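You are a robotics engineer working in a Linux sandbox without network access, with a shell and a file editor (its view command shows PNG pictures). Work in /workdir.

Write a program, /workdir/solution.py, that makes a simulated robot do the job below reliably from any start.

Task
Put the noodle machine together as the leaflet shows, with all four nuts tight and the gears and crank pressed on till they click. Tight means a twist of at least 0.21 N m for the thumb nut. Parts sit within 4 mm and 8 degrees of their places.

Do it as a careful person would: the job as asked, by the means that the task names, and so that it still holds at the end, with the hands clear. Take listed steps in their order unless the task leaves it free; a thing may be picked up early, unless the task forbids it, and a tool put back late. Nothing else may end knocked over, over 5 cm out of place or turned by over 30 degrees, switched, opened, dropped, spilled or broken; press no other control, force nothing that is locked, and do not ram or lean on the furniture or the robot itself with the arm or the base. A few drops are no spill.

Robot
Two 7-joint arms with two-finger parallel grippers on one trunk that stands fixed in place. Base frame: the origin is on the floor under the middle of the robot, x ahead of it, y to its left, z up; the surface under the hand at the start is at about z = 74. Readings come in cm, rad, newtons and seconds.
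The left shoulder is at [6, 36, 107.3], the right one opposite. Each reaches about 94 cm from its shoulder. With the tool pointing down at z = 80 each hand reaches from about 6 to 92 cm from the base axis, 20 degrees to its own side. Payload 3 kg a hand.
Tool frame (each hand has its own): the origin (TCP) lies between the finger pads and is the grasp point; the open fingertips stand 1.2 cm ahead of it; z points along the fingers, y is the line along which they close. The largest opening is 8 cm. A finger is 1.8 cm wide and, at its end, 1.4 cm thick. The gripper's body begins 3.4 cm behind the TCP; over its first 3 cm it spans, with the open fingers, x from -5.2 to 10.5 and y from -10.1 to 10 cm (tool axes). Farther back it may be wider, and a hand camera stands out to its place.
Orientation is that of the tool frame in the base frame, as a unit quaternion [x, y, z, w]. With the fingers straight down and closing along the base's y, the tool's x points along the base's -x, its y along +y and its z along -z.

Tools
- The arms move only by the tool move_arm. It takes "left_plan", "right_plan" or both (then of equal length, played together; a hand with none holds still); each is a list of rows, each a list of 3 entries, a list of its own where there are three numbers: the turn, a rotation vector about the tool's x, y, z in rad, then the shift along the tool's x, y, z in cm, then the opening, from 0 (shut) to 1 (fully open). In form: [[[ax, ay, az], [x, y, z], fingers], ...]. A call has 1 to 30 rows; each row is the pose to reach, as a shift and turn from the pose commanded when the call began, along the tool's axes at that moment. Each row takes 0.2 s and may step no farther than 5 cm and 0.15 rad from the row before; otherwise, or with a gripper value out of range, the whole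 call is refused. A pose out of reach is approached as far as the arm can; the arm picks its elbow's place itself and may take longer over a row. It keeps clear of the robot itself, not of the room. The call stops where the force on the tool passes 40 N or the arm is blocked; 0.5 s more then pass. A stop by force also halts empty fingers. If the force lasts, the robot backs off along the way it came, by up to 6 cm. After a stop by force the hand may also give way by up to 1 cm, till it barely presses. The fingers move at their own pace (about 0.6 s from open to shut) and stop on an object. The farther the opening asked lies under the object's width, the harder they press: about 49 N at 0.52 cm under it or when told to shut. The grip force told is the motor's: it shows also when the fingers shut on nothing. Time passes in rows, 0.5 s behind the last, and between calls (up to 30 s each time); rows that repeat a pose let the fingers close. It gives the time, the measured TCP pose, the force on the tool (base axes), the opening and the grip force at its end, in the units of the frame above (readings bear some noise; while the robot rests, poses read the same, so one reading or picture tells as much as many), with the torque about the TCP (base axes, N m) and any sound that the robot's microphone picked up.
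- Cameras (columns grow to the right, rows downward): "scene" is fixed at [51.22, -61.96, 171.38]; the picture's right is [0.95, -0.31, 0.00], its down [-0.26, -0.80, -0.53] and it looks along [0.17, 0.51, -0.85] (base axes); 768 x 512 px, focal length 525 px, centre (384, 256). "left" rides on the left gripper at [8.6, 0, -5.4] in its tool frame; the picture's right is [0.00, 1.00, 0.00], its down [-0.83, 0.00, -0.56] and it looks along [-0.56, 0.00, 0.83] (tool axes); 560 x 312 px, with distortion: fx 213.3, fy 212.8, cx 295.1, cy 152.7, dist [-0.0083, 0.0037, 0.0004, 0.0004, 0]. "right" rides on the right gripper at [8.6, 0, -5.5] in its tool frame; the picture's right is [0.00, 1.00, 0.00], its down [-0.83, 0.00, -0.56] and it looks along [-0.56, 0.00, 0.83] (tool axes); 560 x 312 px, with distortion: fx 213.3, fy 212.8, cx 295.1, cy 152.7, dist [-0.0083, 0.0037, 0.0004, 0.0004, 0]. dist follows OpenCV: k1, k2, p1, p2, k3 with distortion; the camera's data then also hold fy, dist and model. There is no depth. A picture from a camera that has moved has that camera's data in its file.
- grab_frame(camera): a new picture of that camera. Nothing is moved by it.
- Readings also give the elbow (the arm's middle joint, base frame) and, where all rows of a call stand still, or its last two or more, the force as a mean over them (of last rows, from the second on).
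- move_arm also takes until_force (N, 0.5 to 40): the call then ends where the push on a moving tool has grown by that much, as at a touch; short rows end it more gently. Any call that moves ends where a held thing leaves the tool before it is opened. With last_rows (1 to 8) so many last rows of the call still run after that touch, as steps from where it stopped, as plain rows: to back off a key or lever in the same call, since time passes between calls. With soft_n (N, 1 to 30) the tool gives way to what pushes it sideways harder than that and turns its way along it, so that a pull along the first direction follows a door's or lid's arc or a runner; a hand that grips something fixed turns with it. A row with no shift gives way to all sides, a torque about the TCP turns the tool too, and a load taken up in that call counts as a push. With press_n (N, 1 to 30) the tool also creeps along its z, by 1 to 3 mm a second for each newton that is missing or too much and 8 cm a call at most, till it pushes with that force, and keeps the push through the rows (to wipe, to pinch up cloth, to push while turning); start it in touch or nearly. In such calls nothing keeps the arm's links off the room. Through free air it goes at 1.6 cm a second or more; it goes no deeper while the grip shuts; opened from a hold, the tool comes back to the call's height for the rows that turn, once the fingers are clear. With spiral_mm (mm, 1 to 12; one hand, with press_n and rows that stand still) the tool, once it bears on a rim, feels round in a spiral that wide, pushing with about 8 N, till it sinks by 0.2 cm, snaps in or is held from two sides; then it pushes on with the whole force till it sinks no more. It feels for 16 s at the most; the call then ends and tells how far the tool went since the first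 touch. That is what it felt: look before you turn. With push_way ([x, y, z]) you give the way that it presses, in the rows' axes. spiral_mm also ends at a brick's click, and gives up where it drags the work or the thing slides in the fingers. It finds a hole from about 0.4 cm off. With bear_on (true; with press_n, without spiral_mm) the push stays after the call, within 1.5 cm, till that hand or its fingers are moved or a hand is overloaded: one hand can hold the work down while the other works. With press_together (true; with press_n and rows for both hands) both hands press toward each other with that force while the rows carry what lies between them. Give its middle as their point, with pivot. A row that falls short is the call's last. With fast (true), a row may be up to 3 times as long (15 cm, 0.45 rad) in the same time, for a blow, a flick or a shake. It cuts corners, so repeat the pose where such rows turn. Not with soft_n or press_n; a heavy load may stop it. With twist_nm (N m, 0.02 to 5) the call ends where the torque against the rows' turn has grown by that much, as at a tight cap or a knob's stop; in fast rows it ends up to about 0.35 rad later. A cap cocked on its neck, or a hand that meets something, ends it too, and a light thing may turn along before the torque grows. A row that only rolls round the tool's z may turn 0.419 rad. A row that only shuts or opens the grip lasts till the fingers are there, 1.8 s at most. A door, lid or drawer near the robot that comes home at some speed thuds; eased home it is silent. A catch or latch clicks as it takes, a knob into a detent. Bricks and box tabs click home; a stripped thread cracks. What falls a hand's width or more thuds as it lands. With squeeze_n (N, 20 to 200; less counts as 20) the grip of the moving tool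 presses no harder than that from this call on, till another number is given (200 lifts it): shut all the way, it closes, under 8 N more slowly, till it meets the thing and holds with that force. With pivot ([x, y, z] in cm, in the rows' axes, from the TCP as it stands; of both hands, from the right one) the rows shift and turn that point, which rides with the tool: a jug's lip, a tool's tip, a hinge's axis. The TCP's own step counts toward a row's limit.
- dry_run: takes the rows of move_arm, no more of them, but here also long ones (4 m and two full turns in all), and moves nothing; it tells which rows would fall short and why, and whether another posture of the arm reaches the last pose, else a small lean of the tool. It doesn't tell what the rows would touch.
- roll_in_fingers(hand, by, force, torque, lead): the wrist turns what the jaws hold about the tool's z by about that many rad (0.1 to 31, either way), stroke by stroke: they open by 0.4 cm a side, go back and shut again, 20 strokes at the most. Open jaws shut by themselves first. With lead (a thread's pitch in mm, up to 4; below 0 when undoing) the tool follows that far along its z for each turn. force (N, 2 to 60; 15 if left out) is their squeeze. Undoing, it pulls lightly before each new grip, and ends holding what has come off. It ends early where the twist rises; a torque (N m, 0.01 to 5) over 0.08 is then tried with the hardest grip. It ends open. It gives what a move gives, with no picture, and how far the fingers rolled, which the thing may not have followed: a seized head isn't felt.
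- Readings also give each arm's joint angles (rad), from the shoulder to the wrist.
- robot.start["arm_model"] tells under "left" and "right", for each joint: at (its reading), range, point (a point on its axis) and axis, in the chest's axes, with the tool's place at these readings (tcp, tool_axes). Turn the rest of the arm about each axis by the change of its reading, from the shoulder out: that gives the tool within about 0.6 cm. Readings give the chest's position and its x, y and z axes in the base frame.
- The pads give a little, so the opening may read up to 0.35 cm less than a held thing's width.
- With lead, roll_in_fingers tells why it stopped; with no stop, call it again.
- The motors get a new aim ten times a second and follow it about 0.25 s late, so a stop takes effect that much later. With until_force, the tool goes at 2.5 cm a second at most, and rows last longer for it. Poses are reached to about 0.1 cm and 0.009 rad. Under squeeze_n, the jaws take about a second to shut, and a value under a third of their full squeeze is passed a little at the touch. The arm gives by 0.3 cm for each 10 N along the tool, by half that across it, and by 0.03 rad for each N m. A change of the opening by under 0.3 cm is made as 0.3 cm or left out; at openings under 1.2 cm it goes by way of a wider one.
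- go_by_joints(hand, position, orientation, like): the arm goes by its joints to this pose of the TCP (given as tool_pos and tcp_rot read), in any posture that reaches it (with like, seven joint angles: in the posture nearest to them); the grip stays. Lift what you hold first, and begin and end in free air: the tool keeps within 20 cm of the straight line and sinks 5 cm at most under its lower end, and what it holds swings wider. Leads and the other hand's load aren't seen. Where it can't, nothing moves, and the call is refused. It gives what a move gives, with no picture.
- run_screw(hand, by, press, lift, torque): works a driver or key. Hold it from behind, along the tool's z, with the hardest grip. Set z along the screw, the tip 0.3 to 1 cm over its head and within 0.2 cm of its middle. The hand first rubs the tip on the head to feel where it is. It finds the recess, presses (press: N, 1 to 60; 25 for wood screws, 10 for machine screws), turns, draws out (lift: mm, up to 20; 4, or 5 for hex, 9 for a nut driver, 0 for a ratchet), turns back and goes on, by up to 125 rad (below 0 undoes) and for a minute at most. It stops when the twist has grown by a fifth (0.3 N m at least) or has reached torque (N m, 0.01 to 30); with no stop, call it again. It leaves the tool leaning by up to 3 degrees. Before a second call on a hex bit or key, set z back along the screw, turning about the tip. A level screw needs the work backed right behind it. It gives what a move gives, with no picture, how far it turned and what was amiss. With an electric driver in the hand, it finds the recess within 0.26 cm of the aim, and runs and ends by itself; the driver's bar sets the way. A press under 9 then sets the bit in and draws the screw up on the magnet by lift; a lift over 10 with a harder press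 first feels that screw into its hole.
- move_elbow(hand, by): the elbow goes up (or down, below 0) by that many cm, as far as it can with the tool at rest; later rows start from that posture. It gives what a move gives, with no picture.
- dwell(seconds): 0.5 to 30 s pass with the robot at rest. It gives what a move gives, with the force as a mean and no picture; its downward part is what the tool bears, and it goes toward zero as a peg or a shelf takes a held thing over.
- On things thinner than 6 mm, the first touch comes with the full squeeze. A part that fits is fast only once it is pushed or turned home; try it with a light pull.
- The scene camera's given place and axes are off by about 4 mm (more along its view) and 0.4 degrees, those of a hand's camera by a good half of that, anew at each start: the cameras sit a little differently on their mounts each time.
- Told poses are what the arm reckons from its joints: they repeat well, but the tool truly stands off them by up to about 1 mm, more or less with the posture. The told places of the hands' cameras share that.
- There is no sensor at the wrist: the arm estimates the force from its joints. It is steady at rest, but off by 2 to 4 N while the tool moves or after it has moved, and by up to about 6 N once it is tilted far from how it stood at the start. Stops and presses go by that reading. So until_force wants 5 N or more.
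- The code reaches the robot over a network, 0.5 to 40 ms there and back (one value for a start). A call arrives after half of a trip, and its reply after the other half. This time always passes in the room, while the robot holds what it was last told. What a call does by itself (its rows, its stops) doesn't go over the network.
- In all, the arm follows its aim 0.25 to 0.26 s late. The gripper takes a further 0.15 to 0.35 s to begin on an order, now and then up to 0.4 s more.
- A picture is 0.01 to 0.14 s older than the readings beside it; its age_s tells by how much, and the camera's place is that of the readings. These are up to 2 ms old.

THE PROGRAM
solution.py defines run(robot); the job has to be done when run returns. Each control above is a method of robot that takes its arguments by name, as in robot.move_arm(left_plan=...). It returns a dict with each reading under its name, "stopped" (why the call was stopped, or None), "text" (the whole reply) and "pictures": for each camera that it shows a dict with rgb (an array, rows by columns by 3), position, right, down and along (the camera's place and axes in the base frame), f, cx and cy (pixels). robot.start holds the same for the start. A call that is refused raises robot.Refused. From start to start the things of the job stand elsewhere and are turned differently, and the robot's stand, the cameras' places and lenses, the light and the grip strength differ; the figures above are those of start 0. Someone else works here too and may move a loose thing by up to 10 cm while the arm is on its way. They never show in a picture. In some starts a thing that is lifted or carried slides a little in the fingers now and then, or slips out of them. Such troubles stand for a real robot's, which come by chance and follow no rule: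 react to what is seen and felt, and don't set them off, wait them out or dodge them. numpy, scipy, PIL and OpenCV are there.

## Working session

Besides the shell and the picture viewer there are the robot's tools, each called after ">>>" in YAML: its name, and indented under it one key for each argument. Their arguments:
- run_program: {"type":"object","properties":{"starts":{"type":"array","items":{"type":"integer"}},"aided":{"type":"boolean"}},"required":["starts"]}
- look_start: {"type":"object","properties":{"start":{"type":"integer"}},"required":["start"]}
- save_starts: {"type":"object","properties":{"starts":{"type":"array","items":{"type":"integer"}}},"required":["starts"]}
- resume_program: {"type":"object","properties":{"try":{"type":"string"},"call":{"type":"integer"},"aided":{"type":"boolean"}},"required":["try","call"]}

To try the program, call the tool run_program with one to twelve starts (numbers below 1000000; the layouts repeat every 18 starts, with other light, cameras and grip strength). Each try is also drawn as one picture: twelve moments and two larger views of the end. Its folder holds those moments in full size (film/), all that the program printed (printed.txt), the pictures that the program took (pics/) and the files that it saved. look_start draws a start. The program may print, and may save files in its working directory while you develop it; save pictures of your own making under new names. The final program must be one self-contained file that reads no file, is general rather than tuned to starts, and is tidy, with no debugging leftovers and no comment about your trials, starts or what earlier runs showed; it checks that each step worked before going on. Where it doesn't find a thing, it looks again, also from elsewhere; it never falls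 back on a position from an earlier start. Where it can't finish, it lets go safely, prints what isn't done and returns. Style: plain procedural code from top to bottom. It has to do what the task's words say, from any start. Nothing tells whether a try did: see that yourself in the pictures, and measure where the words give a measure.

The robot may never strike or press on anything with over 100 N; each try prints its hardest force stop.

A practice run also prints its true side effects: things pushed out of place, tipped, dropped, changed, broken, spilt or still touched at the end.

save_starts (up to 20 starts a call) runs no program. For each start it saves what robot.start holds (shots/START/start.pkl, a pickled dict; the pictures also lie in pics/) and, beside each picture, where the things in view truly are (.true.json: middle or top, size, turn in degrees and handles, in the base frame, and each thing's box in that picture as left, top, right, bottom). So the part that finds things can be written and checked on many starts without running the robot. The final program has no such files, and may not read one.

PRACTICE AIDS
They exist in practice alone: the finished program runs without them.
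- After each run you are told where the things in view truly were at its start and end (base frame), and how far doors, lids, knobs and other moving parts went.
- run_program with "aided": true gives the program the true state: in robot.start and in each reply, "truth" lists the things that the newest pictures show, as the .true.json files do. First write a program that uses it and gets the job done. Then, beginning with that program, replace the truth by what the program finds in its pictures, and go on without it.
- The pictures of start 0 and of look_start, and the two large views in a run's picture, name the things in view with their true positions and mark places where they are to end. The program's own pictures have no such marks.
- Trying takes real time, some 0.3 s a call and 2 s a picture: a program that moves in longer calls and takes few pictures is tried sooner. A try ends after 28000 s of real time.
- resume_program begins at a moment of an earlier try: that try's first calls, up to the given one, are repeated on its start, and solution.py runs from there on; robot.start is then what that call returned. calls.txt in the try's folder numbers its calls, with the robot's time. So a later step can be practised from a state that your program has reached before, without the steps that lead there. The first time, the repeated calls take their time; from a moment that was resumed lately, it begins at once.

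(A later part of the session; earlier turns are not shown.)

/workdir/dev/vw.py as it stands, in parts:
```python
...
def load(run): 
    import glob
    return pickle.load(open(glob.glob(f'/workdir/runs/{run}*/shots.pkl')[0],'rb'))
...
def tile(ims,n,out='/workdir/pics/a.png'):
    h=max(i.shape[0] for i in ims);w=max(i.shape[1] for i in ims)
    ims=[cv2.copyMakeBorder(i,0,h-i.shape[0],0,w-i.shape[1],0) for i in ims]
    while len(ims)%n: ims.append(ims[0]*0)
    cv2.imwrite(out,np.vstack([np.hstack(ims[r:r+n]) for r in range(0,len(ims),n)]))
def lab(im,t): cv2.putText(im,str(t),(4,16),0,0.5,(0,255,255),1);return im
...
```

>>> run_program:
  starts: [0,1,2,3,4,5,6,7,8]
  aided: true

```text
start 0: the program ran to its end; ended at 49 s after 41 calls; force stops 0; side effects: none; picture: runs/006_start0/film.png
truly, at the start (base frame, cm): grooved roller middle [58.1, 27.9, 76.6], turned 4.0 degrees; grooved roller middle [64.9, 28.4, 76.6], turned 4.0 degrees; smooth roller middle [71.7, 28.8, 77.0], turned 4.0 degrees; long drive roller middle [78.5, 28.2, 77.0], turned 4.0 degrees; short keeper middle [60.7, -18.1, 75.9], turned -78.0 degrees; short keeper middle [59.4, -30.1, 75.9], turned -90.0 degrees; long keeper middle [57.0, -26.0, 75.9], turned -85.0 degrees; long keeper middle [57.2, -34.3, 75.9], turned -94.0 degrees; top strap middle [87.5, 22.1, 75.6], turned -92.0 degrees; top strap middle [92.1, 21.9, 75.6], turned -92.0 degrees; feed chute middle [89.8, -28.1, 75.2], turned -67.0 degrees; thumb nut middle [67.6, -17.4, 74.8], turned -80.0 degrees; thumb nut middle [72.5, -30.6, 74.8], turned -93.0 degrees; thumb nut middle [68.3, -25.8, 74.8], turned -107.0 degrees; thumb nut middle [72.0, -43.1, 74.8], turned -83.0 degrees; small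 gear middle [74.2, -24.8, 75.1], turned -98.0 degrees
truly, at the end (base frame, cm): grooved roller middle [58.1, 27.9, 76.6], turned 4.0 degrees; grooved roller middle [64.9, 28.4, 76.6], turned 4.0 degrees; smooth roller middle [71.7, 28.8, 77.0], turned 4.0 degrees; long drive roller middle [78.5, 28.2, 77.0], turned 4.0 degrees; short keeper middle [60.7, -18.1, 75.9], turned -78.0 degrees; short keeper middle [59.4, -30.1, 75.9], turned -90.0 degrees; long keeper middle [57.0, -26.0, 75.9], turned -85.0 degrees; long keeper middle [57.2, -34.3, 75.9], turned -94.0 degrees; top strap middle [87.5, 22.1, 75.6], turned -92.0 degrees; top strap middle [92.1, 21.9, 75.6], turned -92.0 degrees; feed chute middle [89.8, -28.1, 75.2], turned -67.0 degrees; thumb nut middle [67.6, -17.4, 74.8], turned -80.0 degrees; thumb nut middle [72.5, -30.6, 74.8], turned -93.0 degrees; thumb nut middle [68.3, -25.8, 74.8], turned -107.0 degrees; thumb nut middle [72.0, -43.1, 74.8], turned -83.0 degrees; small gear middle [74.2, -24.8, 75.1], turned -98.0 degrees
   TEXT: clock: 12.6 | 
   TEXT: clock: 13.4 | 
   TEXT: clock: 36.0 | 
   TEXT: clock: 36.8 | , 1.0]]

start 1: the program ran to its end; ended at 51 s after 41 calls; force stops 0; side effects: none; picture: runs/006_start1/film.png
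truly, at the start (base frame, cm): grooved roller middle [59.3, 20.4, 76.6], turned 3.0 degrees; grooved roller middle [66.1, 20.7, 76.6], turned 3.0 degrees; smooth roller middle [72.9, 21.1, 77.0], turned 3.0 degrees; long drive roller middle [79.8, 20.3, 77.0], turned 3.0 degrees; short keeper middle [60.2, -17.8, 75.9], turned -106.0 degrees; short keeper middle [58.5, -30.9, 75.9], turned -103.0 degrees; long keeper middle [58.5, -25.4, 75.9], turned -82.0 degrees; long keeper middle [60.7, -37.4, 75.9], turned -99.0 degrees; top strap middle [87.1, 25.7, 75.6], turned -89.0 degrees; top strap middle [91.7, 25.8, 75.6], turned -89.0 degrees; feed chute middle [85.6, -27.5, 75.2], turned -121.0 degrees; thumb nut middle [66.7, -17.3, 74.8], turned -93.0 degrees; thumb nut middle [67.1, -24.9, 74.8], turned -81.0 degrees; thumb nut middle [67.7, -33.4, 74.8], turned -75.0 degrees; thumb nut middle [67.2, -39.7, 74.8], turned -97.0 degrees; small gear middle [73.4, -19.1, 75.1], turned -105.0 degrees
truly, at the end (base frame, cm): grooved roller middle [59.3, 20.4, 76.6], turned 3.0 degrees; grooved roller middle [66.1, 20.7, 76.6], turned 3.0 degrees; smooth roller middle [72.9, 21.1, 77.0], turned 3.0 degrees; long drive roller middle [79.8, 20.3, 77.0], turned 3.0 degrees; short keeper middle [60.2, -17.8, 75.9], turned -106.0 degrees; short keeper middle [58.5, -30.9, 75.9], turned -103.0 degrees; long keeper middle [58.5, -25.4, 75.9], turned -82.0 degrees; long keeper middle [60.7, -37.4, 75.9], turned -99.0 degrees; top strap middle [87.1, 25.7, 75.6], turned -89.0 degrees; top strap middle [91.7, 25.8, 75.6], turned -89.0 degrees; feed chute middle [85.6, -27.5, 75.2], turned -121.0 degrees; thumb nut middle [66.7, -17.3, 74.8], turned -93.0 degrees; thumb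 nut middle [67.1, -24.9, 74.8], turned -81.0 degrees; thumb nut middle [67.7, -33.4, 74.8], turned -75.0 degrees; thumb nut middle [67.2, -39.7, 74.8], turned -97.0 degrees; small gear middle [73.4, -19.1, 75.1], turned -105.0 degrees
   TEXT: clock: 12.9 | 
   TEXT: clock: 13.7 | , 1.0]]
   TEXT: clock: 37.6 | , 1.0]]
   TEXT: clock: 38.4 |

start 2: the program ran to its end; ended at 52 s after 41 calls; force stops 0; side effects: none; picture: runs/006_start2/film.png
truly, at the start (base frame, cm): grooved roller middle [58.9, 24.5, 76.6], turned 5.0 degrees; grooved roller middle [65.6, 25.2, 76.6], turned 5.0 degrees; smooth roller middle [72.4, 25.8, 77.0], turned 5.0 degrees; long drive roller middle [79.3, 25.3, 77.0], turned 5.0 degrees; short keeper middle [57.6, -17.2, 75.9], turned -60.0 degrees; short keeper middle [60.8, -30.7, 75.9], turned -93.0 degrees; long keeper middle [60.5, -25.4, 75.9], turned -103.0 degrees; long keeper middle [59.7, -35.7, 75.9], turned -81.0 degrees; top strap middle [87.4, 20.4, 75.6], turned -94.0 degrees; top strap middle [92.0, 20.1, 75.6], turned -94.0 degrees; feed chute middle [86.8, -20.3, 75.2], turned -64.0 degrees; thumb nut middle [65.7, -18.2, 74.8], turned -93.0 degrees; thumb nut middle [73.9, -26.2, 74.8], turned -90.0 degrees; thumb nut middle [69.1, -29.5, 74.8], turned -75.0 degrees; thumb nut middle [68.1, -43.1, 74.8], turned -99.0 degrees; small gear middle [73.7, -19.3, 75.1], turned -70.0 degrees
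truly, at the end (base frame, cm): grooved roller middle [58.9, 24.5, 76.6], turned 5.0 degrees; grooved roller middle [65.6, 25.2, 76.6], turned 5.0 degrees; smooth roller middle [72.4, 25.8, 77.0], turned 5.0 degrees; long drive roller middle [79.3, 25.3, 77.0], turned 5.0 degrees; short keeper middle [57.6, -17.2, 75.9], turned -60.0 degrees; short keeper middle [60.8, -30.7, 75.9], turned -93.0 degrees; long keeper middle [60.5, -25.4, 75.9], turned -103.0 degrees; long keeper middle [59.7, -35.7, 75.9], turned -81.0 degrees; top strap middle [87.4, 20.4, 75.6], turned -94.0 degrees; top strap middle [92.0, 20.1, 75.6], turned -94.0 degrees; feed chute middle [86.8, -20.3, 75.2], turned -64.0 degrees; thumb nut middle [65.7, -18.2, 74.8], turned -93.0 degrees; thumb nut middle [73.9, -26.2, 74.8], turned -90.0 degrees; thumb nut middle [69.1, -29.5, 74.8], turned -75.0 degrees; thumb nut middle [68.1, -43.1, 74.8], turned -99.0 degrees; small gear middle [73.7, -19.3, 75.1], turned -70.0 degrees
   TEXT: clock: 13.4 | 
   TEXT: clock: 14.2 | 
   TEXT: clock: 38.2 | 
   TEXT: clock: 38.9 |

start 3: the program ran to its end; ended at 48 s after 41 calls; force stops 0; side effects: none; picture: runs/006_start3/film.png
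truly, at the start (base frame, cm): grooved roller middle [58.5, 28.3, 76.6], turned -14.0 degrees; grooved roller middle [65.1, 26.6, 76.6], turned -14.0 degrees; smooth roller middle [71.7, 24.9, 77.0], turned -14.0 degrees; long drive roller middle [78.0, 22.2, 77.0], turned -14.0 degrees; short keeper middle [58.9, -17.1, 75.9], turned -85.0 degrees; short keeper middle [61.2, -30.1, 75.9], turned -71.0 degrees; long keeper middle [57.5, -22.5, 75.9], turned -84.0 degrees; long keeper middle [60.2, -36.7, 75.9], turned -108.0 degrees; top strap middle [88.4, 17.2, 75.6], turned -77.0 degrees; top strap middle [92.9, 18.3, 75.6], turned -77.0 degrees; feed chute middle [90.8, -21.6, 75.2], turned -79.0 degrees; thumb nut middle [65.5, -20.3, 74.8], turned -122.0 degrees; thumb nut middle [75.2, -25.1, 74.8], turned -60.0 degrees; thumb nut middle [69.6, -37.5, 74.8], turned -86.0 degrees; thumb nut middle [70.3, -43.2, 74.8], turned -69.0 degrees; small gear middle [81.1, -17.4, 75.1], turned -112.0 degrees
truly, at the end (base frame, cm): grooved roller middle [58.5, 28.3, 76.6], turned -14.0 degrees; grooved roller middle [65.1, 26.6, 76.6], turned -14.0 degrees; smooth roller middle [71.7, 24.9, 77.0], turned -14.0 degrees; long drive roller middle [78.0, 22.2, 77.0], turned -14.0 degrees; short keeper middle [58.9, -17.1, 75.9], turned -85.0 degrees; short keeper middle [61.2, -30.1, 75.9], turned -71.0 degrees; long keeper middle [57.5, -22.5, 75.9], turned -84.0 degrees; long keeper middle [60.2, -36.7, 75.9], turned -108.0 degrees; top strap middle [88.4, 17.2, 75.6], turned -77.0 degrees; top strap middle [92.9, 18.3, 75.6], turned -77.0 degrees; feed chute middle [90.8, -21.6, 75.2], turned -79.0 degrees; thumb nut middle [65.5, -20.3, 74.8], turned -122.0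 degrees; thumb nut middle [75.2, -25.1, 74.8], turned -60.0 degrees; thumb nut middle [69.6, -37.5, 74.8], turned -86.0 degrees; thumb nut middle [70.3, -43.2, 74.8], turned -69.0 degrees; small gear middle [81.1, -17.4, 75.1], turned -112.0 degrees
   TEXT: clock: 12.1 | 
   TEXT: clock: 12.8 | 
   TEXT: clock: 35.3 | 
   TEXT: clock: 36.0 |

start 4: the program ran to its end; ended at 49 s after 41 calls; force stops 0; side effects: none; picture: runs/006_start4/film.png
truly, at the start (base frame, cm): grooved roller middle [58.4, 25.4, 76.6], turned 8.0 degrees; grooved roller middle [65.1, 26.4, 76.6], turned 8.0 degrees; smooth roller middle [71.9, 27.4, 77.0], turned 8.0 degrees; long drive roller middle [78.7, 27.3, 77.0], turned 8.0 degrees; short keeper middle [57.7, -18.6, 75.9], turned -83.0 degrees; short keeper middle [60.9, -31.5, 75.9], turned -78.0 degrees; long keeper middle [59.1, -24.6, 75.9], turned -104.0 degrees; long keeper middle [59.2, -36.4, 75.9], turned -89.0 degrees; top strap middle [87.0, 19.8, 75.6], turned -95.0 degrees; top strap middle [91.6, 19.4, 75.6], turned -95.0 degrees; feed chute middle [91.8, -26.6, 75.2], turned -55.0 degrees; thumb nut middle [66.9, -17.3, 74.8], turned -87.0 degrees; thumb nut middle [74.0, -26.7, 74.8], turned -110.0 degrees; thumb nut middle [67.3, -31.4, 74.8], turned -91.0 degrees; thumb nut middle [61.6, -43.2, 74.8], turned -108.0 degrees; small gear middle [73.1, -17.1, 75.1], turned -83.0 degrees
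truly, at the end (base frame, cm): grooved roller middle [58.4, 25.4, 76.6], turned 8.0 degrees; grooved roller middle [65.1, 26.4, 76.6], turned 8.0 degrees; smooth roller middle [71.9, 27.4, 77.0], turned 8.0 degrees; long drive roller middle [78.7, 27.3, 77.0], turned 8.0 degrees; short keeper middle [57.7, -18.6, 75.9], turned -83.0 degrees; short keeper middle [60.9, -31.5, 75.9], turned -78.0 degrees; long keeper middle [59.1, -24.6, 75.9], turned -104.0 degrees; long keeper middle [59.2, -36.4, 75.9], turned -89.0 degrees; top strap middle [87.0, 19.8, 75.6], turned -95.0 degrees; top strap middle [91.6, 19.4, 75.6], turned -95.0 degrees; feed chute middle [91.8, -26.6, 75.2], turned -55.0 degrees; thumb nut middle [66.9, -17.3, 74.8], turned -87.0 degrees; thumb nut middle [74.0, -26.7, 74.8], turned -110.0 degrees; thumb nut middle [67.3, -31.4, 74.8], turned -91.0 degrees; thumb nut middle [61.6, -43.2, 74.8], turned -108.0 degrees; small gear middle [73.1, -17.1, 75.1], turned -83.0 degrees
   TEXT: clock: 12.6 | 
   TEXT: clock: 13.3 | 
   TEXT: clock: 36.3 | 
   TEXT: clock: 37.1 |

start 5: the program ran to its end; ended at 51 s after 41 calls; force stops 0; side effects: none; picture: runs/006_start5/film.png
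truly, at the start (base frame, cm): grooved roller middle [59.0, 25.7, 76.6], turned 8.0 degrees; grooved roller middle [65.7, 26.6, 76.6], turned 8.0 degrees; smooth roller middle [72.4, 27.5, 77.0], turned 8.0 degrees; long drive roller middle [79.3, 27.4, 77.0], turned 8.0 degrees; short keeper middle [56.6, -18.8, 75.9], turned -87.0 degrees; short keeper middle [57.7, -29.6, 75.9], turned -84.0 degrees; long keeper middle [58.2, -24.0, 75.9], turned -87.0 degrees; long keeper middle [60.7, -35.4, 75.9], turned -116.0 degrees; top strap middle [88.3, 20.9, 75.6], turned -103.0 degrees; top strap middle [92.8, 19.9, 75.6], turned -103.0 degrees; feed chute middle [82.3, -31.8, 75.2], turned -95.0 degrees; thumb nut middle [64.1, -16.6, 74.8], turned -73.0 degrees; thumb nut middle [72.1, -25.7, 74.8], turned -101.0 degrees; thumb nut middle [67.2, -30.1, 74.8], turned -90.0 degrees; thumb nut middle [67.0, -41.9, 74.8], turned -101.0 degrees; small gear middle [74.6, -19.7, 75.1], turned -108.0 degrees
truly, at the end (base frame, cm): grooved roller middle [59.0, 25.7, 76.6], turned 8.0 degrees; grooved roller middle [65.7, 26.6, 76.6], turned 8.0 degrees; smooth roller middle [72.4, 27.5, 77.0], turned 8.0 degrees; long drive roller middle [79.3, 27.4, 77.0], turned 8.0 degrees; short keeper middle [56.6, -18.8, 75.9], turned -87.0 degrees; short keeper middle [57.7, -29.6, 75.9], turned -84.0 degrees; long keeper middle [58.2, -24.0, 75.9], turned -87.0 degrees; long keeper middle [60.7, -35.4, 75.9], turned -116.0 degrees; top strap middle [88.3, 20.9, 75.6], turned -103.0 degrees; top strap middle [92.8, 19.9, 75.6], turned -103.0 degrees; feed chute middle [82.3, -31.8, 75.2], turned -95.0 degrees; thumb nut middle [64.1, -16.6, 74.8], turned -73.0 degrees;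 thumb nut middle [72.1, -25.7, 74.8], turned -101.0 degrees; thumb nut middle [67.2, -30.1, 74.8], turned -90.0 degrees; thumb nut middle [67.0, -41.9, 74.8], turned -101.0 degrees; small gear middle [74.6, -19.7, 75.1], turned -108.0 degrees
   TEXT: clock: 12.9 | 
   TEXT: clock: 13.7 | 
   TEXT: clock: 37.6 | 
   TEXT: clock: 38.4 | , 1.0]]

start 6: the program ran to its end; ended at 50 s after 41 calls; force stops 0; side effects: none; picture: runs/006_start6/film.png
truly, at the start (base frame, cm): grooved roller middle [57.2, 30.2, 76.6], turned -1.0 degrees; grooved roller middle [64.0, 30.0, 76.6], turned -1.0 degrees; smooth roller middle [70.8, 29.9, 77.0], turned -1.0 degrees; long drive roller middle [77.5, 28.7, 77.0], turned -1.0 degrees; short keeper middle [59.5, -17.9, 75.9], turned -77.0 degrees; short keeper middle [60.8, -28.2, 75.9], turned -74.0 degrees; long keeper middle [60.6, -23.0, 75.9], turned -91.0 degrees; long keeper middle [57.3, -34.1, 75.9], turned -90.0 degrees; top strap middle [85.9, 16.6, 75.6], turned -81.0 degrees; top strap middle [90.5, 17.3, 75.6], turned -81.0 degrees; feed chute middle [89.1, -21.8, 75.2], turned -110.0 degrees; thumb nut middle [69.2, -18.8, 74.8], turned -98.0 degrees; thumb nut middle [69.6, -26.5, 74.8], turned -90.0 degrees; thumb nut middle [67.1, -35.8, 74.8], turned -102.0 degrees; thumb nut middle [69.4, -44.2, 74.8], turned -121.0 degrees; small gear middle [76.8, -20.6, 75.1], turned -98.0 degrees
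truly, at the end (base frame, cm): grooved roller middle [57.2, 30.2, 76.6], turned -1.0 degrees; grooved roller middle [64.0, 30.0, 76.6], turned -1.0 degrees; smooth roller middle [70.8, 29.9, 77.0], turned -1.0 degrees; long drive roller middle [77.5, 28.7, 77.0], turned -1.0 degrees; short keeper middle [59.5, -17.9, 75.9], turned -77.0 degrees; short keeper middle [60.8, -28.2, 75.9], turned -74.0 degrees; long keeper middle [60.6, -23.0, 75.9], turned -91.0 degrees; long keeper middle [57.3, -34.1, 75.9], turned -90.0 degrees; top strap middle [85.9, 16.6, 75.6], turned -81.0 degrees; top strap middle [90.5, 17.3, 75.6], turned -81.0 degrees; feed chute middle [89.1, -21.8, 75.2], turned -110.0 degrees; thumb nut middle [69.2, -18.8, 74.8], turned -98.0 degrees; thumb nut middle [69.6, -26.5, 74.8], turned -90.0 degrees; thumb nut middle [67.1, -35.8, 74.8], turned -102.0 degrees; thumb nut middle [69.4, -44.2, 74.8], turned -121.0 degrees; small gear middle [76.8, -20.6, 75.1], turned -98.0 degrees
   TEXT: clock: 12.4 | , 1.0]]
   TEXT: clock: 13.2 | 
   TEXT: clock: 36.5 | 
   TEXT: clock: 37.3 | , 1.0]]

start 7: the program ran to its end; ended at 50 s after 41 calls; force stops 0; side effects: none; picture: runs/006_start7/film.png
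truly, at the start (base frame, cm): grooved roller middle [59.0, 21.4, 76.6], turned 6.0 degrees; grooved roller middle [65.7, 22.2, 76.6], turned 6.0 degrees; smooth roller middle [72.5, 22.9, 77.0], turned 6.0 degrees; long drive roller middle [79.4, 22.6, 77.0], turned 6.0 degrees; short keeper middle [58.7, -17.3, 75.9], turned -66.0 degrees; short keeper middle [60.0, -31.1, 75.9], turned -100.0 degrees; long keeper middle [57.9, -25.1, 75.9], turned -97.0 degrees; long keeper middle [59.9, -35.9, 75.9], turned -85.0 degrees; top strap middle [88.4, 21.7, 75.6], turned -83.0 degrees; top strap middle [93.0, 22.3, 75.6], turned -83.0 degrees; feed chute middle [90.8, -23.6, 75.2], turned -110.0 degrees; thumb nut middle [68.6, -17.1, 74.8], turned -64.0 degrees; thumb nut middle [67.6, -29.6, 74.8], turned -117.0 degrees; thumb nut middle [70.0, -23.3, 74.8], turned -97.0 degrees; thumb nut middle [65.1, -45.7, 74.8], turned -73.0 degrees; small gear middle [80.3, -17.6, 75.1], turned -119.0 degrees
truly, at the end (base frame, cm): grooved roller middle [59.0, 21.4, 76.6], turned 6.0 degrees; grooved roller middle [65.7, 22.2, 76.6], turned 6.0 degrees; smooth roller middle [72.5, 22.9, 77.0], turned 6.0 degrees; long drive roller middle [79.4, 22.6, 77.0], turned 6.0 degrees; short keeper middle [58.7, -17.3, 75.9], turned -66.0 degrees; short keeper middle [60.0, -31.1, 75.9], turned -100.0 degrees; long keeper middle [57.9, -25.1, 75.9], turned -97.0 degrees; long keeper middle [59.9, -35.9, 75.9], turned -85.0 degrees; top strap middle [88.4, 21.7, 75.6], turned -83.0 degrees; top strap middle [93.0, 22.3, 75.6], turned -83.0 degrees; feed chute middle [90.8, -23.6, 75.2], turned -110.0 degrees; thumb nut middle [68.6, -17.1, 74.8], turned -64.0 degrees; thumb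 nut middle [67.6, -29.6, 74.8], turned -117.0 degrees; thumb nut middle [70.0, -23.3, 74.8], turned -97.0 degrees; thumb nut middle [65.1, -45.7, 74.8], turned -73.0 degrees; small gear middle [80.3, -17.6, 75.1], turned -119.0 degrees
   TEXT: clock: 12.7 | 
   TEXT: clock: 13.6 | 
   TEXT: clock: 36.6 | , 1.0]]
   TEXT: clock: 37.3 |

start 8: the program ran to its end; ended at 51 s after 41 calls; force stops 0; side effects: none; picture: runs/006_start8/film.png
truly, at the start (base frame, cm): grooved roller middle [58.6, 25.3, 76.6], turned -14.0 degrees; grooved roller middle [65.2, 23.7, 76.6], turned -14.0 degrees; smooth roller middle [71.8, 22.1, 77.0], turned -14.0 degrees; long drive roller middle [78.1, 19.4, 77.0], turned -14.0 degrees; short keeper middle [59.0, -17.6, 75.9], turned -94.0 degrees; short keeper middle [59.0, -27.6, 75.9], turned -76.0 degrees; long keeper middle [59.4, -23.0, 75.9], turned -87.0 degrees; long keeper middle [59.5, -36.9, 75.9], turned -92.0 degrees; top strap middle [87.9, 23.1, 75.6], turned -88.0 degrees; top strap middle [92.5, 23.2, 75.6], turned -88.0 degrees; feed chute middle [89.9, -25.2, 75.2], turned -90.0 degrees; thumb nut middle [66.8, -19.8, 74.8], turned -112.0 degrees; thumb nut middle [74.6, -27.5, 74.8], turned -87.0 degrees; thumb nut middle [69.7, -26.8, 74.8], turned -82.0 degrees; thumb nut middle [77.7, -41.8, 74.8], turned -81.0 degrees; small gear middle [75.6, -19.4, 75.1], turned -87.0 degrees
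truly, at the end (base frame, cm): grooved roller middle [58.6, 25.3, 76.6], turned -14.0 degrees; grooved roller middle [65.2, 23.7, 76.6], turned -14.0 degrees; smooth roller middle [71.8, 22.1, 77.0], turned -14.0 degrees; long drive roller middle [78.1, 19.4, 77.0], turned -14.0 degrees; short keeper middle [59.0, -17.6, 75.9], turned -94.0 degrees; short keeper middle [59.0, -27.6, 75.9], turned -76.0 degrees; long keeper middle [59.4, -23.0, 75.9], turned -87.0 degrees; long keeper middle [59.5, -36.9, 75.9], turned -92.0 degrees; top strap middle [87.9, 23.1, 75.6], turned -88.0 degrees; top strap middle [92.5, 23.2, 75.6], turned -88.0 degrees; feed chute middle [89.9, -25.2, 75.2], turned -90.0 degrees; thumb nut middle [66.8, -19.8, 74.8], turned -112.0 degrees; thumb nut middle [74.6, -27.5, 74.8], turned -87.0 degrees; thumb nut middle [69.7, -26.8, 74.8], turned -82.0 degrees; thumb nut middle [77.7, -41.8, 74.8], turned -81.0 degrees; small gear middle [75.6, -19.4, 75.1], turned -87.0 degrees
   TEXT: clock: 13.0 | 
   TEXT: clock: 13.8 | , 1.0]]
   TEXT: clock: 37.8 | 
   TEXT: clock: 38.5 |
```

>>> run_program:
  starts: [9,10,11,12,13,14,15,16,17]
  aided: true

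```text
start 9: the program ran to its end; ended at 51 s after 41 calls; force stops 0; side effects: none; picture: runs/007_start9/film.png
truly, at the start (base frame, cm): grooved roller middle [58.5, 28.9, 76.6], turned 0.0 degrees; grooved roller middle [65.3, 28.8, 76.6], turned 0.0 degrees; smooth roller middle [72.1, 28.8, 77.0], turned 0.0 degrees; long drive roller middle [78.9, 27.6, 77.0], turned 0.0 degrees; short keeper middle [61.1, -18.9, 75.9], turned -60.0 degrees; short keeper middle [59.5, -33.0, 75.9], turned -99.0 degrees; long keeper middle [60.2, -25.0, 75.9], turned -95.0 degrees; long keeper middle [60.7, -37.9, 75.9], turned -85.0 degrees; top strap middle [87.1, 13.3, 75.6], turned -80.0 degrees; top strap middle [91.7, 14.1, 75.6], turned -80.0 degrees; feed chute middle [82.9, -30.2, 75.2], turned -107.0 degrees; thumb nut middle [68.1, -20.6, 74.8], turned -113.0 degrees; thumb nut middle [67.2, -25.8, 74.8], turned -88.0 degrees; thumb nut middle [71.1, -32.6, 74.8], turned -60.0 degrees; thumb nut middle [75.3, -46.1, 74.8], turned -78.0 degrees; small gear middle [77.5, -17.5, 75.1], turned -113.0 degrees
truly, at the end (base frame, cm): grooved roller middle [58.5, 28.9, 76.6], turned 0.0 degrees; grooved roller middle [65.3, 28.8, 76.6], turned 0.0 degrees; smooth roller middle [72.1, 28.8, 77.0], turned 0.0 degrees; long drive roller middle [78.9, 27.6, 77.0], turned 0.0 degrees; short keeper middle [61.1, -18.9, 75.9], turned -60.0 degrees; short keeper middle [59.5, -33.0, 75.9], turned -99.0 degrees; long keeper middle [60.2, -25.0, 75.9], turned -95.0 degrees; long keeper middle [60.7, -37.9, 75.9], turned -85.0 degrees; top strap middle [87.1, 13.3, 75.6], turned -80.0 degrees; top strap middle [91.7, 14.1, 75.6], turned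 -80.0 degrees; feed chute middle [82.9, -30.2, 75.2], turned -107.0 degrees; thumb nut middle [68.1, -20.6, 74.8], turned -113.0 degrees; thumb nut middle [67.2, -25.8, 74.8], turned -88.0 degrees; thumb nut middle [71.1, -32.6, 74.8], turned -60.0 degrees; thumb nut middle [75.3, -46.1, 74.8], turned -78.0 degrees; small gear middle [77.5, -17.5, 75.1], turned -113.0 degrees
   TEXT: clock: 12.8 | 
   TEXT: clock: 13.6 | 
   TEXT: clock: 37.2 | 
   TEXT: clock: 38.0 |

start 10: the program ran to its end; ended at 49 s after 41 calls; force stops 0; side effects: none; picture: runs/007_start10/film.png
truly, at the start (base frame, cm): grooved roller middle [58.5, 40.3, 76.6], turned -5.0 degrees; grooved roller middle [65.3, 39.7, 76.6], turned -5.0 degrees; smooth roller middle [72.1, 39.1, 77.0], turned -5.0 degrees; long drive roller middle [78.8, 37.4, 77.0], turned -5.0 degrees; short keeper middle [59.4, -6.5, 75.9], turned -98.0 degrees; short keeper middle [57.3, -20.8, 75.9], turned -106.0 degrees; long keeper middle [58.9, -12.8, 75.9], turned -101.0 degrees; long keeper middle [56.8, -27.4, 75.9], turned -86.0 degrees; top strap middle [89.7, 36.0, 75.6], turned -75.0 degrees; top strap middle [94.1, 37.2, 75.6], turned -75.0 degrees; feed chute middle [83.3, -22.5, 75.2], turned -86.0 degrees; thumb nut middle [69.0, -10.8, 74.8], turned -88.0 degrees; thumb nut middle [66.8, -19.6, 74.8], turned -74.0 degrees; thumb nut middle [64.5, -26.1, 74.8], turned -95.0 degrees; thumb nut middle [68.7, -33.8, 74.8], turned -97.0 degrees; small gear middle [79.7, -11.2, 75.1], turned -77.0 degrees
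truly, at the end (base frame, cm): grooved roller middle [58.5, 40.3, 76.6], turned -5.0 degrees; grooved roller middle [65.3, 39.7, 76.6], turned -5.0 degrees; smooth roller middle [72.1, 39.1, 77.0], turned -5.0 degrees; long drive roller middle [78.8, 37.4, 77.0], turned -5.0 degrees; short keeper middle [59.4, -6.5, 75.9], turned -98.0 degrees; short keeper middle [57.3, -20.8, 75.9], turned -106.0 degrees; long keeper middle [58.9, -12.8, 75.9], turned -101.0 degrees; long keeper middle [56.8, -27.4, 75.9], turned -86.0 degrees; top strap middle [89.7, 36.0, 75.6], turned -75.0 degrees; top strap middle [94.1, 37.2, 75.6], turned -75.0 degrees; feed chute middle [83.3, -22.5, 75.2], turned -86.0 degrees; thumb nut middle [69.0, -10.8, 74.8], turned -88.0 degrees; thumb nut middle [66.8, -19.6, 74.8], turned -74.0 degrees; thumb nut middle [64.5, -26.1, 74.8], turned -95.0 degrees; thumb nut middle [68.7, -33.8, 74.8], turned -97.0 degrees; small gear middle [79.7, -11.2, 75.1], turned -77.0 degrees
   TEXT: clock: 12.8 | 
   TEXT: clock: 13.6 | 
   TEXT: clock: 36.6 | , 1.0]]
   TEXT: clock: 37.4 | , 1.0]]

start 11: the program ran to its end; ended at 49 s after 41 calls; force stops 0; side effects: none; picture: runs/007_start11/film.png
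truly, at the start (base frame, cm): grooved roller middle [58.6, 22.2, 76.6], turned -10.0 degrees; grooved roller middle [65.3, 21.0, 76.6], turned -10.0 degrees; smooth roller middle [72.0, 19.8, 77.0], turned -10.0 degrees; long drive roller middle [78.5, 17.5, 77.0], turned -10.0 degrees; short keeper middle [57.8, -15.3, 75.9], turned -100.0 degrees; short keeper middle [60.6, -28.9, 75.9], turned -92.0 degrees; long keeper middle [60.7, -24.7, 75.9], turned -88.0 degrees; long keeper middle [60.6, -34.7, 75.9], turned -77.0 degrees; top strap middle [87.6, 26.8, 75.6], turned -82.0 degrees; top strap middle [92.1, 27.5, 75.6], turned -82.0 degrees; feed chute middle [86.9, -21.0, 75.2], turned -84.0 degrees; thumb nut middle [69.2, -17.1, 74.8], turned -89.0 degrees; thumb nut middle [68.4, -29.1, 74.8], turned -113.0 degrees; thumb nut middle [74.2, -38.1, 74.8], turned -96.0 degrees; thumb nut middle [68.1, -41.9, 74.8], turned -118.0 degrees; small gear middle [76.1, -22.6, 75.1], turned -97.0 degrees
truly, at the end (base frame, cm): grooved roller middle [58.6, 22.2, 76.6], turned -10.0 degrees; grooved roller middle [65.3, 21.0, 76.6], turned -10.0 degrees; smooth roller middle [72.0, 19.8, 77.0], turned -10.0 degrees; long drive roller middle [78.5, 17.5, 77.0], turned -10.0 degrees; short keeper middle [57.8, -15.3, 75.9], turned -100.0 degrees; short keeper middle [60.6, -28.9, 75.9], turned -92.0 degrees; long keeper middle [60.7, -24.7, 75.9], turned -88.0 degrees; long keeper middle [60.6, -34.7, 75.9], turned -77.0 degrees; top strap middle [87.6, 26.8, 75.6], turned -82.0 degrees; top strap middle [92.1, 27.5, 75.6], turned -82.0 degrees; feed chute middle [86.9, -21.0, 75.2], turned -84.0 degrees; thumb nut middle [69.2, -17.1, 74.8], turned -89.0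 degrees; thumb nut middle [68.4, -29.1, 74.8], turned -113.0 degrees; thumb nut middle [74.2, -38.1, 74.8], turned -96.0 degrees; thumb nut middle [68.1, -41.9, 74.8], turned -118.0 degrees; small gear middle [76.1, -22.6, 75.1], turned -97.0 degrees
   TEXT: clock: 12.4 | 
   TEXT: clock: 13.2 | 
   TEXT: clock: 36.6 | 
   TEXT: clock: 37.5 |

start 12: the program ran to its end; ended at 49 s after 41 calls; force stops 0; side effects: none; picture: runs/007_start12/film.png
truly, at the start (base frame, cm): grooved roller middle [58.2, 25.1, 76.6], turned -8.0 degrees; grooved roller middle [64.9, 24.1, 76.6], turned -8.0 degrees; smooth roller middle [71.7, 23.1, 77.0], turned -8.0 degrees; long drive roller middle [78.2, 21.1, 77.0], turned -8.0 degrees; short keeper middle [59.3, -20.2, 75.9], turned -79.0 degrees; short keeper middle [57.8, -29.6, 75.9], turned -74.0 degrees; long keeper middle [60.3, -24.9, 75.9], turned -84.0 degrees; long keeper middle [59.2, -36.7, 75.9], turned -56.0 degrees; top strap middle [89.2, 24.8, 75.6], turned -101.0 degrees; top strap middle [93.8, 23.9, 75.6], turned -101.0 degrees; feed chute middle [82.7, -27.6, 75.2], turned -88.0 degrees; thumb nut middle [68.1, -17.8, 74.8], turned -88.0 degrees; thumb nut middle [73.8, -19.3, 74.8], turned -88.0 degrees; thumb nut middle [66.0, -33.8, 74.8], turned -116.0 degrees; thumb nut middle [63.4, -42.6, 74.8], turned -95.0 degrees; small gear middle [80.2, -17.7, 75.1], turned -89.0 degrees
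truly, at the end (base frame, cm): grooved roller middle [58.2, 25.1, 76.6], turned -8.0 degrees; grooved roller middle [64.9, 24.1, 76.6], turned -8.0 degrees; smooth roller middle [71.7, 23.1, 77.0], turned -8.0 degrees; long drive roller middle [78.2, 21.1, 77.0], turned -8.0 degrees; short keeper middle [59.3, -20.2, 75.9], turned -79.0 degrees; short keeper middle [57.8, -29.6, 75.9], turned -74.0 degrees; long keeper middle [60.3, -24.9, 75.9], turned -84.0 degrees; long keeper middle [59.2, -36.7, 75.9], turned -56.0 degrees; top strap middle [89.2, 24.8, 75.6], turned -101.0 degrees; top strap middle [93.8, 23.9, 75.6], turned -101.0 degrees; feed chute middle [82.7, -27.6, 75.2], turned -88.0 degrees; thumb nut middle [68.1, -17.8, 74.8], turned -88.0 degrees; thumb nut middle [73.8, -19.3, 74.8], turned -88.0 degrees; thumb nut middle [66.0, -33.8, 74.8], turned -116.0 degrees; thumb nut middle [63.4, -42.6, 74.8], turned -95.0 degrees; small gear middle [80.2, -17.7, 75.1], turned -89.0 degrees
   TEXT: clock: 12.6 | 
   TEXT: clock: 13.4 | 
   TEXT: clock: 36.1 | 
   TEXT: clock: 36.8 |

start 13: the program ran to its end; ended at 49 s after 41 calls; force stops 0; side effects: none; picture: runs/007_start13/film.png
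truly, at the start (base frame, cm): grooved roller middle [59.0, 28.4, 76.6], turned 11.0 degrees; grooved roller middle [65.6, 29.7, 76.6], turned 11.0 degrees; smooth roller middle [72.3, 31.0, 77.0], turned 11.0 degrees; long drive roller middle [79.2, 31.1, 77.0], turned 11.0 degrees; short keeper middle [59.7, -17.6, 75.9], turned -88.0 degrees; short keeper middle [60.3, -29.6, 75.9], turned -108.0 degrees; long keeper middle [57.9, -24.0, 75.9], turned -75.0 degrees; long keeper middle [58.3, -35.7, 75.9], turned -65.0 degrees; top strap middle [87.8, 19.9, 75.6], turned -86.0 degrees; top strap middle [92.4, 20.2, 75.6], turned -86.0 degrees; feed chute middle [82.7, -21.6, 75.2], turned -89.0 degrees; thumb nut middle [66.5, -16.9, 74.8], turned -82.0 degrees; thumb nut middle [64.6, -24.0, 74.8], turned -87.0 degrees; thumb nut middle [65.4, -36.4, 74.8], turned -112.0 degrees; thumb nut middle [78.5, -46.3, 74.8], turned -104.0 degrees; small gear middle [73.9, -24.2, 75.1], turned -111.0 degrees
truly, at the end (base frame, cm): grooved roller middle [59.0, 28.4, 76.6], turned 11.0 degrees; grooved roller middle [65.6, 29.7, 76.6], turned 11.0 degrees; smooth roller middle [72.3, 31.0, 77.0], turned 11.0 degrees; long drive roller middle [79.2, 31.1, 77.0], turned 11.0 degrees; short keeper middle [59.7, -17.6, 75.9], turned -88.0 degrees; short keeper middle [60.3, -29.6, 75.9], turned -108.0 degrees; long keeper middle [57.9, -24.0, 75.9], turned -75.0 degrees; long keeper middle [58.3, -35.7, 75.9], turned -65.0 degrees; top strap middle [87.8, 19.9, 75.6], turned -86.0 degrees; top strap middle [92.4, 20.2, 75.6], turned -86.0 degrees; feed chute middle [82.7, -21.6, 75.2], turned -89.0 degrees; thumb nut middle [66.5, -16.9, 74.8], turned -82.0 degrees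; thumb nut middle [64.6, -24.0, 74.8], turned -87.0 degrees; thumb nut middle [65.4, -36.4, 74.8], turned -112.0 degrees; thumb nut middle [78.5, -46.3, 74.8], turned -104.0 degrees; small gear middle [73.9, -24.2, 75.1], turned -111.0 degrees
   TEXT: clock: 12.4 | 
   TEXT: clock: 13.2 | 
   TEXT: clock: 36.7 | 
   TEXT: clock: 37.5 |

start 14: the program ran to its end; ended at 50 s after 41 calls; force stops 0; side effects: none; picture: runs/007_start14/film.png
truly, at the start (base frame, cm): grooved roller middle [58.6, 26.4, 76.6], turned 2.0 degrees; grooved roller middle [65.4, 26.7, 76.6], turned 2.0 degrees; smooth roller middle [72.2, 26.9, 77.0], turned 2.0 degrees; long drive roller middle [79.0, 26.1, 77.0], turned 2.0 degrees; short keeper middle [56.8, -15.7, 75.9], turned -97.0 degrees; short keeper middle [62.4, -30.3, 75.9], turned -90.0 degrees; long keeper middle [57.5, -25.4, 75.9], turned -99.0 degrees; long keeper middle [59.2, -35.6, 75.9], turned -90.0 degrees; top strap middle [86.7, 21.5, 75.6], turned -95.0 degrees; top strap middle [91.3, 21.1, 75.6], turned -95.0 degrees; feed chute middle [88.8, -32.3, 75.2], turned -103.0 degrees; thumb nut middle [74.1, -16.5, 74.8], turned -102.0 degrees; thumb nut middle [72.2, -23.0, 74.8], turned -90.0 degrees; thumb nut middle [72.6, -35.5, 74.8], turned -87.0 degrees; thumb nut middle [67.3, -38.7, 74.8], turned -91.0 degrees; small gear middle [79.8, -23.1, 75.1], turned -79.0 degrees
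truly, at the end (base frame, cm): grooved roller middle [58.6, 26.4, 76.6], turned 2.0 degrees; grooved roller middle [65.4, 26.7, 76.6], turned 2.0 degrees; smooth roller middle [72.2, 26.9, 77.0], turned 2.0 degrees; long drive roller middle [79.0, 26.1, 77.0], turned 2.0 degrees; short keeper middle [56.8, -15.7, 75.9], turned -97.0 degrees; short keeper middle [62.4, -30.3, 75.9], turned -90.0 degrees; long keeper middle [57.5, -25.4, 75.9], turned -99.0 degrees; long keeper middle [59.2, -35.6, 75.9], turned -90.0 degrees; top strap middle [86.7, 21.5, 75.6], turned -95.0 degrees; top strap middle [91.3, 21.1, 75.6], turned -95.0 degrees; feed chute middle [88.8, -32.3, 75.2], turned -103.0 degrees; thumb nut middle [74.1, -16.5, 74.8], turned -102.0 degrees; thumb nut middle [72.2, -23.0, 74.8], turned -90.0 degrees; thumb nut middle [72.6, -35.5, 74.8], turned -87.0 degrees; thumb nut middle [67.3, -38.7, 74.8], turned -91.0 degrees; small gear middle [79.8, -23.1, 75.1], turned -79.0 degrees
   TEXT: clock: 12.7 | 
   TEXT: clock: 13.5 | 
   TEXT: clock: 37.2 | 
   TEXT: clock: 38.0 |

start 15: the program ran to its end; ended at 50 s after 41 calls; force stops 0; side effects: none; picture: runs/007_start15/film.png
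truly, at the start (base frame, cm): grooved roller middle [59.1, 19.2, 76.6], turned -3.0 degrees; grooved roller middle [65.9, 18.8, 76.6], turned -3.0 degrees; smooth roller middle [72.7, 18.4, 77.0], turned -3.0 degrees; long drive roller middle [79.4, 16.9, 77.0], turned -3.0 degrees; short keeper middle [59.0, -18.1, 75.9], turned -119.0 degrees; short keeper middle [59.6, -30.6, 75.9], turned -77.0 degrees; long keeper middle [59.8, -25.0, 75.9], turned -76.0 degrees; long keeper middle [60.6, -35.8, 75.9], turned -96.0 degrees; top strap middle [88.6, 19.8, 75.6], turned -81.0 degrees; top strap middle [93.1, 20.5, 75.6], turned -81.0 degrees; feed chute middle [86.1, -22.7, 75.2], turned -93.0 degrees; thumb nut middle [69.7, -19.6, 74.8], turned -87.0 degrees; thumb nut middle [70.1, -27.9, 74.8], turned -62.0 degrees; thumb nut middle [75.8, -27.6, 74.8], turned -67.0 degrees; thumb nut middle [75.4, -40.9, 74.8], turned -93.0 degrees; small gear middle [74.6, -21.3, 75.1], turned -90.0 degrees
truly, at the end (base frame, cm): grooved roller middle [59.1, 19.2, 76.6], turned -3.0 degrees; grooved roller middle [65.9, 18.8, 76.6], turned -3.0 degrees; smooth roller middle [72.7, 18.4, 77.0], turned -3.0 degrees; long drive roller middle [79.4, 16.9, 77.0], turned -3.0 degrees; short keeper middle [59.0, -18.1, 75.9], turned -119.0 degrees; short keeper middle [59.6, -30.6, 75.9], turned -77.0 degrees; long keeper middle [59.8, -25.0, 75.9], turned -76.0 degrees; long keeper middle [60.6, -35.8, 75.9], turned -96.0 degrees; top strap middle [88.6, 19.8, 75.6], turned -81.0 degrees; top strap middle [93.1, 20.5, 75.6], turned -81.0 degrees; feed chute middle [86.1, -22.7, 75.2], turned -93.0 degrees; thumb nut middle [69.7, -19.6, 74.8], turned -87.0 degrees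; thumb nut middle [70.1, -27.9, 74.8], turned -62.0 degrees; thumb nut middle [75.8, -27.6, 74.8], turned -67.0 degrees; thumb nut middle [75.4, -40.9, 74.8], turned -93.0 degrees; small gear middle [74.6, -21.3, 75.1], turned -90.0 degrees
   TEXT: clock: 13.1 | 
   TEXT: clock: 13.9 | 
   TEXT: clock: 36.8 | , 1.0]]
   TEXT: clock: 37.5 |

start 16: the program ran to its end; ended at 49 s after 41 calls; force stops 0; side effects: none; picture: runs/007_start16/film.png
truly, at the start (base frame, cm): grooved roller middle [57.4, 23.8, 76.6], turned 1.0 degrees; grooved roller middle [64.2, 23.9, 76.6], turned 1.0 degrees; smooth roller middle [71.0, 24.1, 77.0], turned 1.0 degrees; long drive roller middle [77.8, 23.2, 77.0], turned 1.0 degrees; short keeper middle [57.1, -17.8, 75.9], turned -98.0 degrees; short keeper middle [57.2, -29.1, 75.9], turned -90.0 degrees; long keeper middle [57.6, -23.0, 75.9], turned -82.0 degrees; long keeper middle [58.4, -35.5, 75.9], turned -105.0 degrees; top strap middle [86.9, 20.1, 75.6], turned -89.0 degrees; top strap middle [91.5, 20.2, 75.6], turned -89.0 degrees; feed chute middle [89.6, -29.4, 75.2], turned -98.0 degrees; thumb nut middle [67.6, -20.4, 74.8], turned -109.0 degrees; thumb nut middle [72.2, -28.4, 74.8], turned -96.0 degrees; thumb nut middle [66.6, -36.9, 74.8], turned -92.0 degrees; thumb nut middle [57.3, -43.1, 74.8], turned -67.0 degrees; small gear middle [80.5, -25.1, 75.1], turned -122.0 degrees
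truly, at the end (base frame, cm): grooved roller middle [57.4, 23.8, 76.6], turned 1.0 degrees; grooved roller middle [64.2, 23.9, 76.6], turned 1.0 degrees; smooth roller middle [71.0, 24.1, 77.0], turned 1.0 degrees; long drive roller middle [77.8, 23.2, 77.0], turned 1.0 degrees; short keeper middle [57.1, -17.8, 75.9], turned -98.0 degrees; short keeper middle [57.2, -29.1, 75.9], turned -90.0 degrees; long keeper middle [57.6, -23.0, 75.9], turned -82.0 degrees; long keeper middle [58.4, -35.5, 75.9], turned -105.0 degrees; top strap middle [86.9, 20.1, 75.6], turned -89.0 degrees; top strap middle [91.5, 20.2, 75.6], turned -89.0 degrees; feed chute middle [89.6, -29.4, 75.2], turned -98.0 degrees; thumb nut middle [67.6, -20.4, 74.8], turned -109.0 degrees; thumb nut middle [72.2, -28.4, 74.8], turned -96.0 degrees; thumb nut middle [66.6, -36.9, 74.8], turned -92.0 degrees; thumb nut middle [57.3, -43.1, 74.8], turned -67.0 degrees; small gear middle [80.5, -25.1, 75.1], turned -122.0 degrees
   TEXT: clock: 12.7 | 
   TEXT: clock: 13.5 | 
   TEXT: clock: 36.4 | 
   TEXT: clock: 37.4 |

start 17: the program ran to its end; ended at 49 s after 41 calls; force stops 0; side effects: none; picture: runs/007_start17/film.png
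truly, at the start (base frame, cm): grooved roller middle [58.8, 31.7, 76.6], turned -4.0 degrees; grooved roller middle [65.6, 31.2, 76.6], turned -4.0 degrees; smooth roller middle [72.4, 30.7, 77.0], turned -4.0 degrees; long drive roller middle [79.1, 29.1, 77.0], turned -4.0 degrees; short keeper middle [56.9, -16.9, 75.9], turned -112.0 degrees; short keeper middle [56.7, -32.5, 75.9], turned -80.0 degrees; long keeper middle [57.3, -23.3, 75.9], turned -80.0 degrees; long keeper middle [59.0, -37.2, 75.9], turned -97.0 degrees; top strap middle [87.5, 28.7, 75.6], turned -88.0 degrees; top strap middle [92.1, 28.9, 75.6], turned -88.0 degrees; feed chute middle [88.0, -29.0, 75.2], turned -94.0 degrees; thumb nut middle [64.4, -20.5, 74.8], turned -79.0 degrees; thumb nut middle [69.4, -27.1, 74.8], turned -106.0 degrees; thumb nut middle [71.4, -35.9, 74.8], turned -106.0 degrees; thumb nut middle [67.4, -42.6, 74.8], turned -77.0 degrees; small gear middle [74.2, -19.3, 75.1], turned -105.0 degrees
truly, at the end (base frame, cm): grooved roller middle [58.8, 31.7, 76.6], turned -4.0 degrees; grooved roller middle [65.6, 31.2, 76.6], turned -4.0 degrees; smooth roller middle [72.4, 30.7, 77.0], turned -4.0 degrees; long drive roller middle [79.1, 29.1, 77.0], turned -4.0 degrees; short keeper middle [56.9, -16.9, 75.9], turned -112.0 degrees; short keeper middle [56.7, -32.5, 75.9], turned -80.0 degrees; long keeper middle [57.3, -23.3, 75.9], turned -80.0 degrees; long keeper middle [59.0, -37.2, 75.9], turned -97.0 degrees; top strap middle [87.5, 28.7, 75.6], turned -88.0 degrees; top strap middle [92.1, 28.9, 75.6], turned -88.0 degrees; feed chute middle [88.0, -29.0, 75.2], turned -94.0 degrees; thumb nut middle [64.4, -20.5, 74.8], turned -79.0 degrees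; thumb nut middle [69.4, -27.1, 74.8], turned -106.0 degrees; thumb nut middle [71.4, -35.9, 74.8], turned -106.0 degrees; thumb nut middle [67.4, -42.6, 74.8], turned -77.0 degrees; small gear middle [74.2, -19.3, 75.1], turned -105.0 degrees
   TEXT: clock: 12.3 | 
   TEXT: clock: 13.0 | 
   TEXT: clock: 36.4 | 
   TEXT: clock: 37.2 |
```

```bash
cd /workdir/dev; cat >> vw.py <<'E'
def survey(s): return load(f"00{6 if s<9 else 7}_start{s}/../00{6 if s<9 else 7}_start{s}")if 0 else pickle.load(open(f"/workdir/runs/00{6 if s<9 else 7}_start{s}/shots.pkl",'rb'))
E
cat > t4.py <<'E'
from vw import *
tile([lab(survey(s)[0]['rgb'][...,::-1].copy(),s) for s in range(18)],3)
E
python3 t4.py
```

```text
(no output)
```

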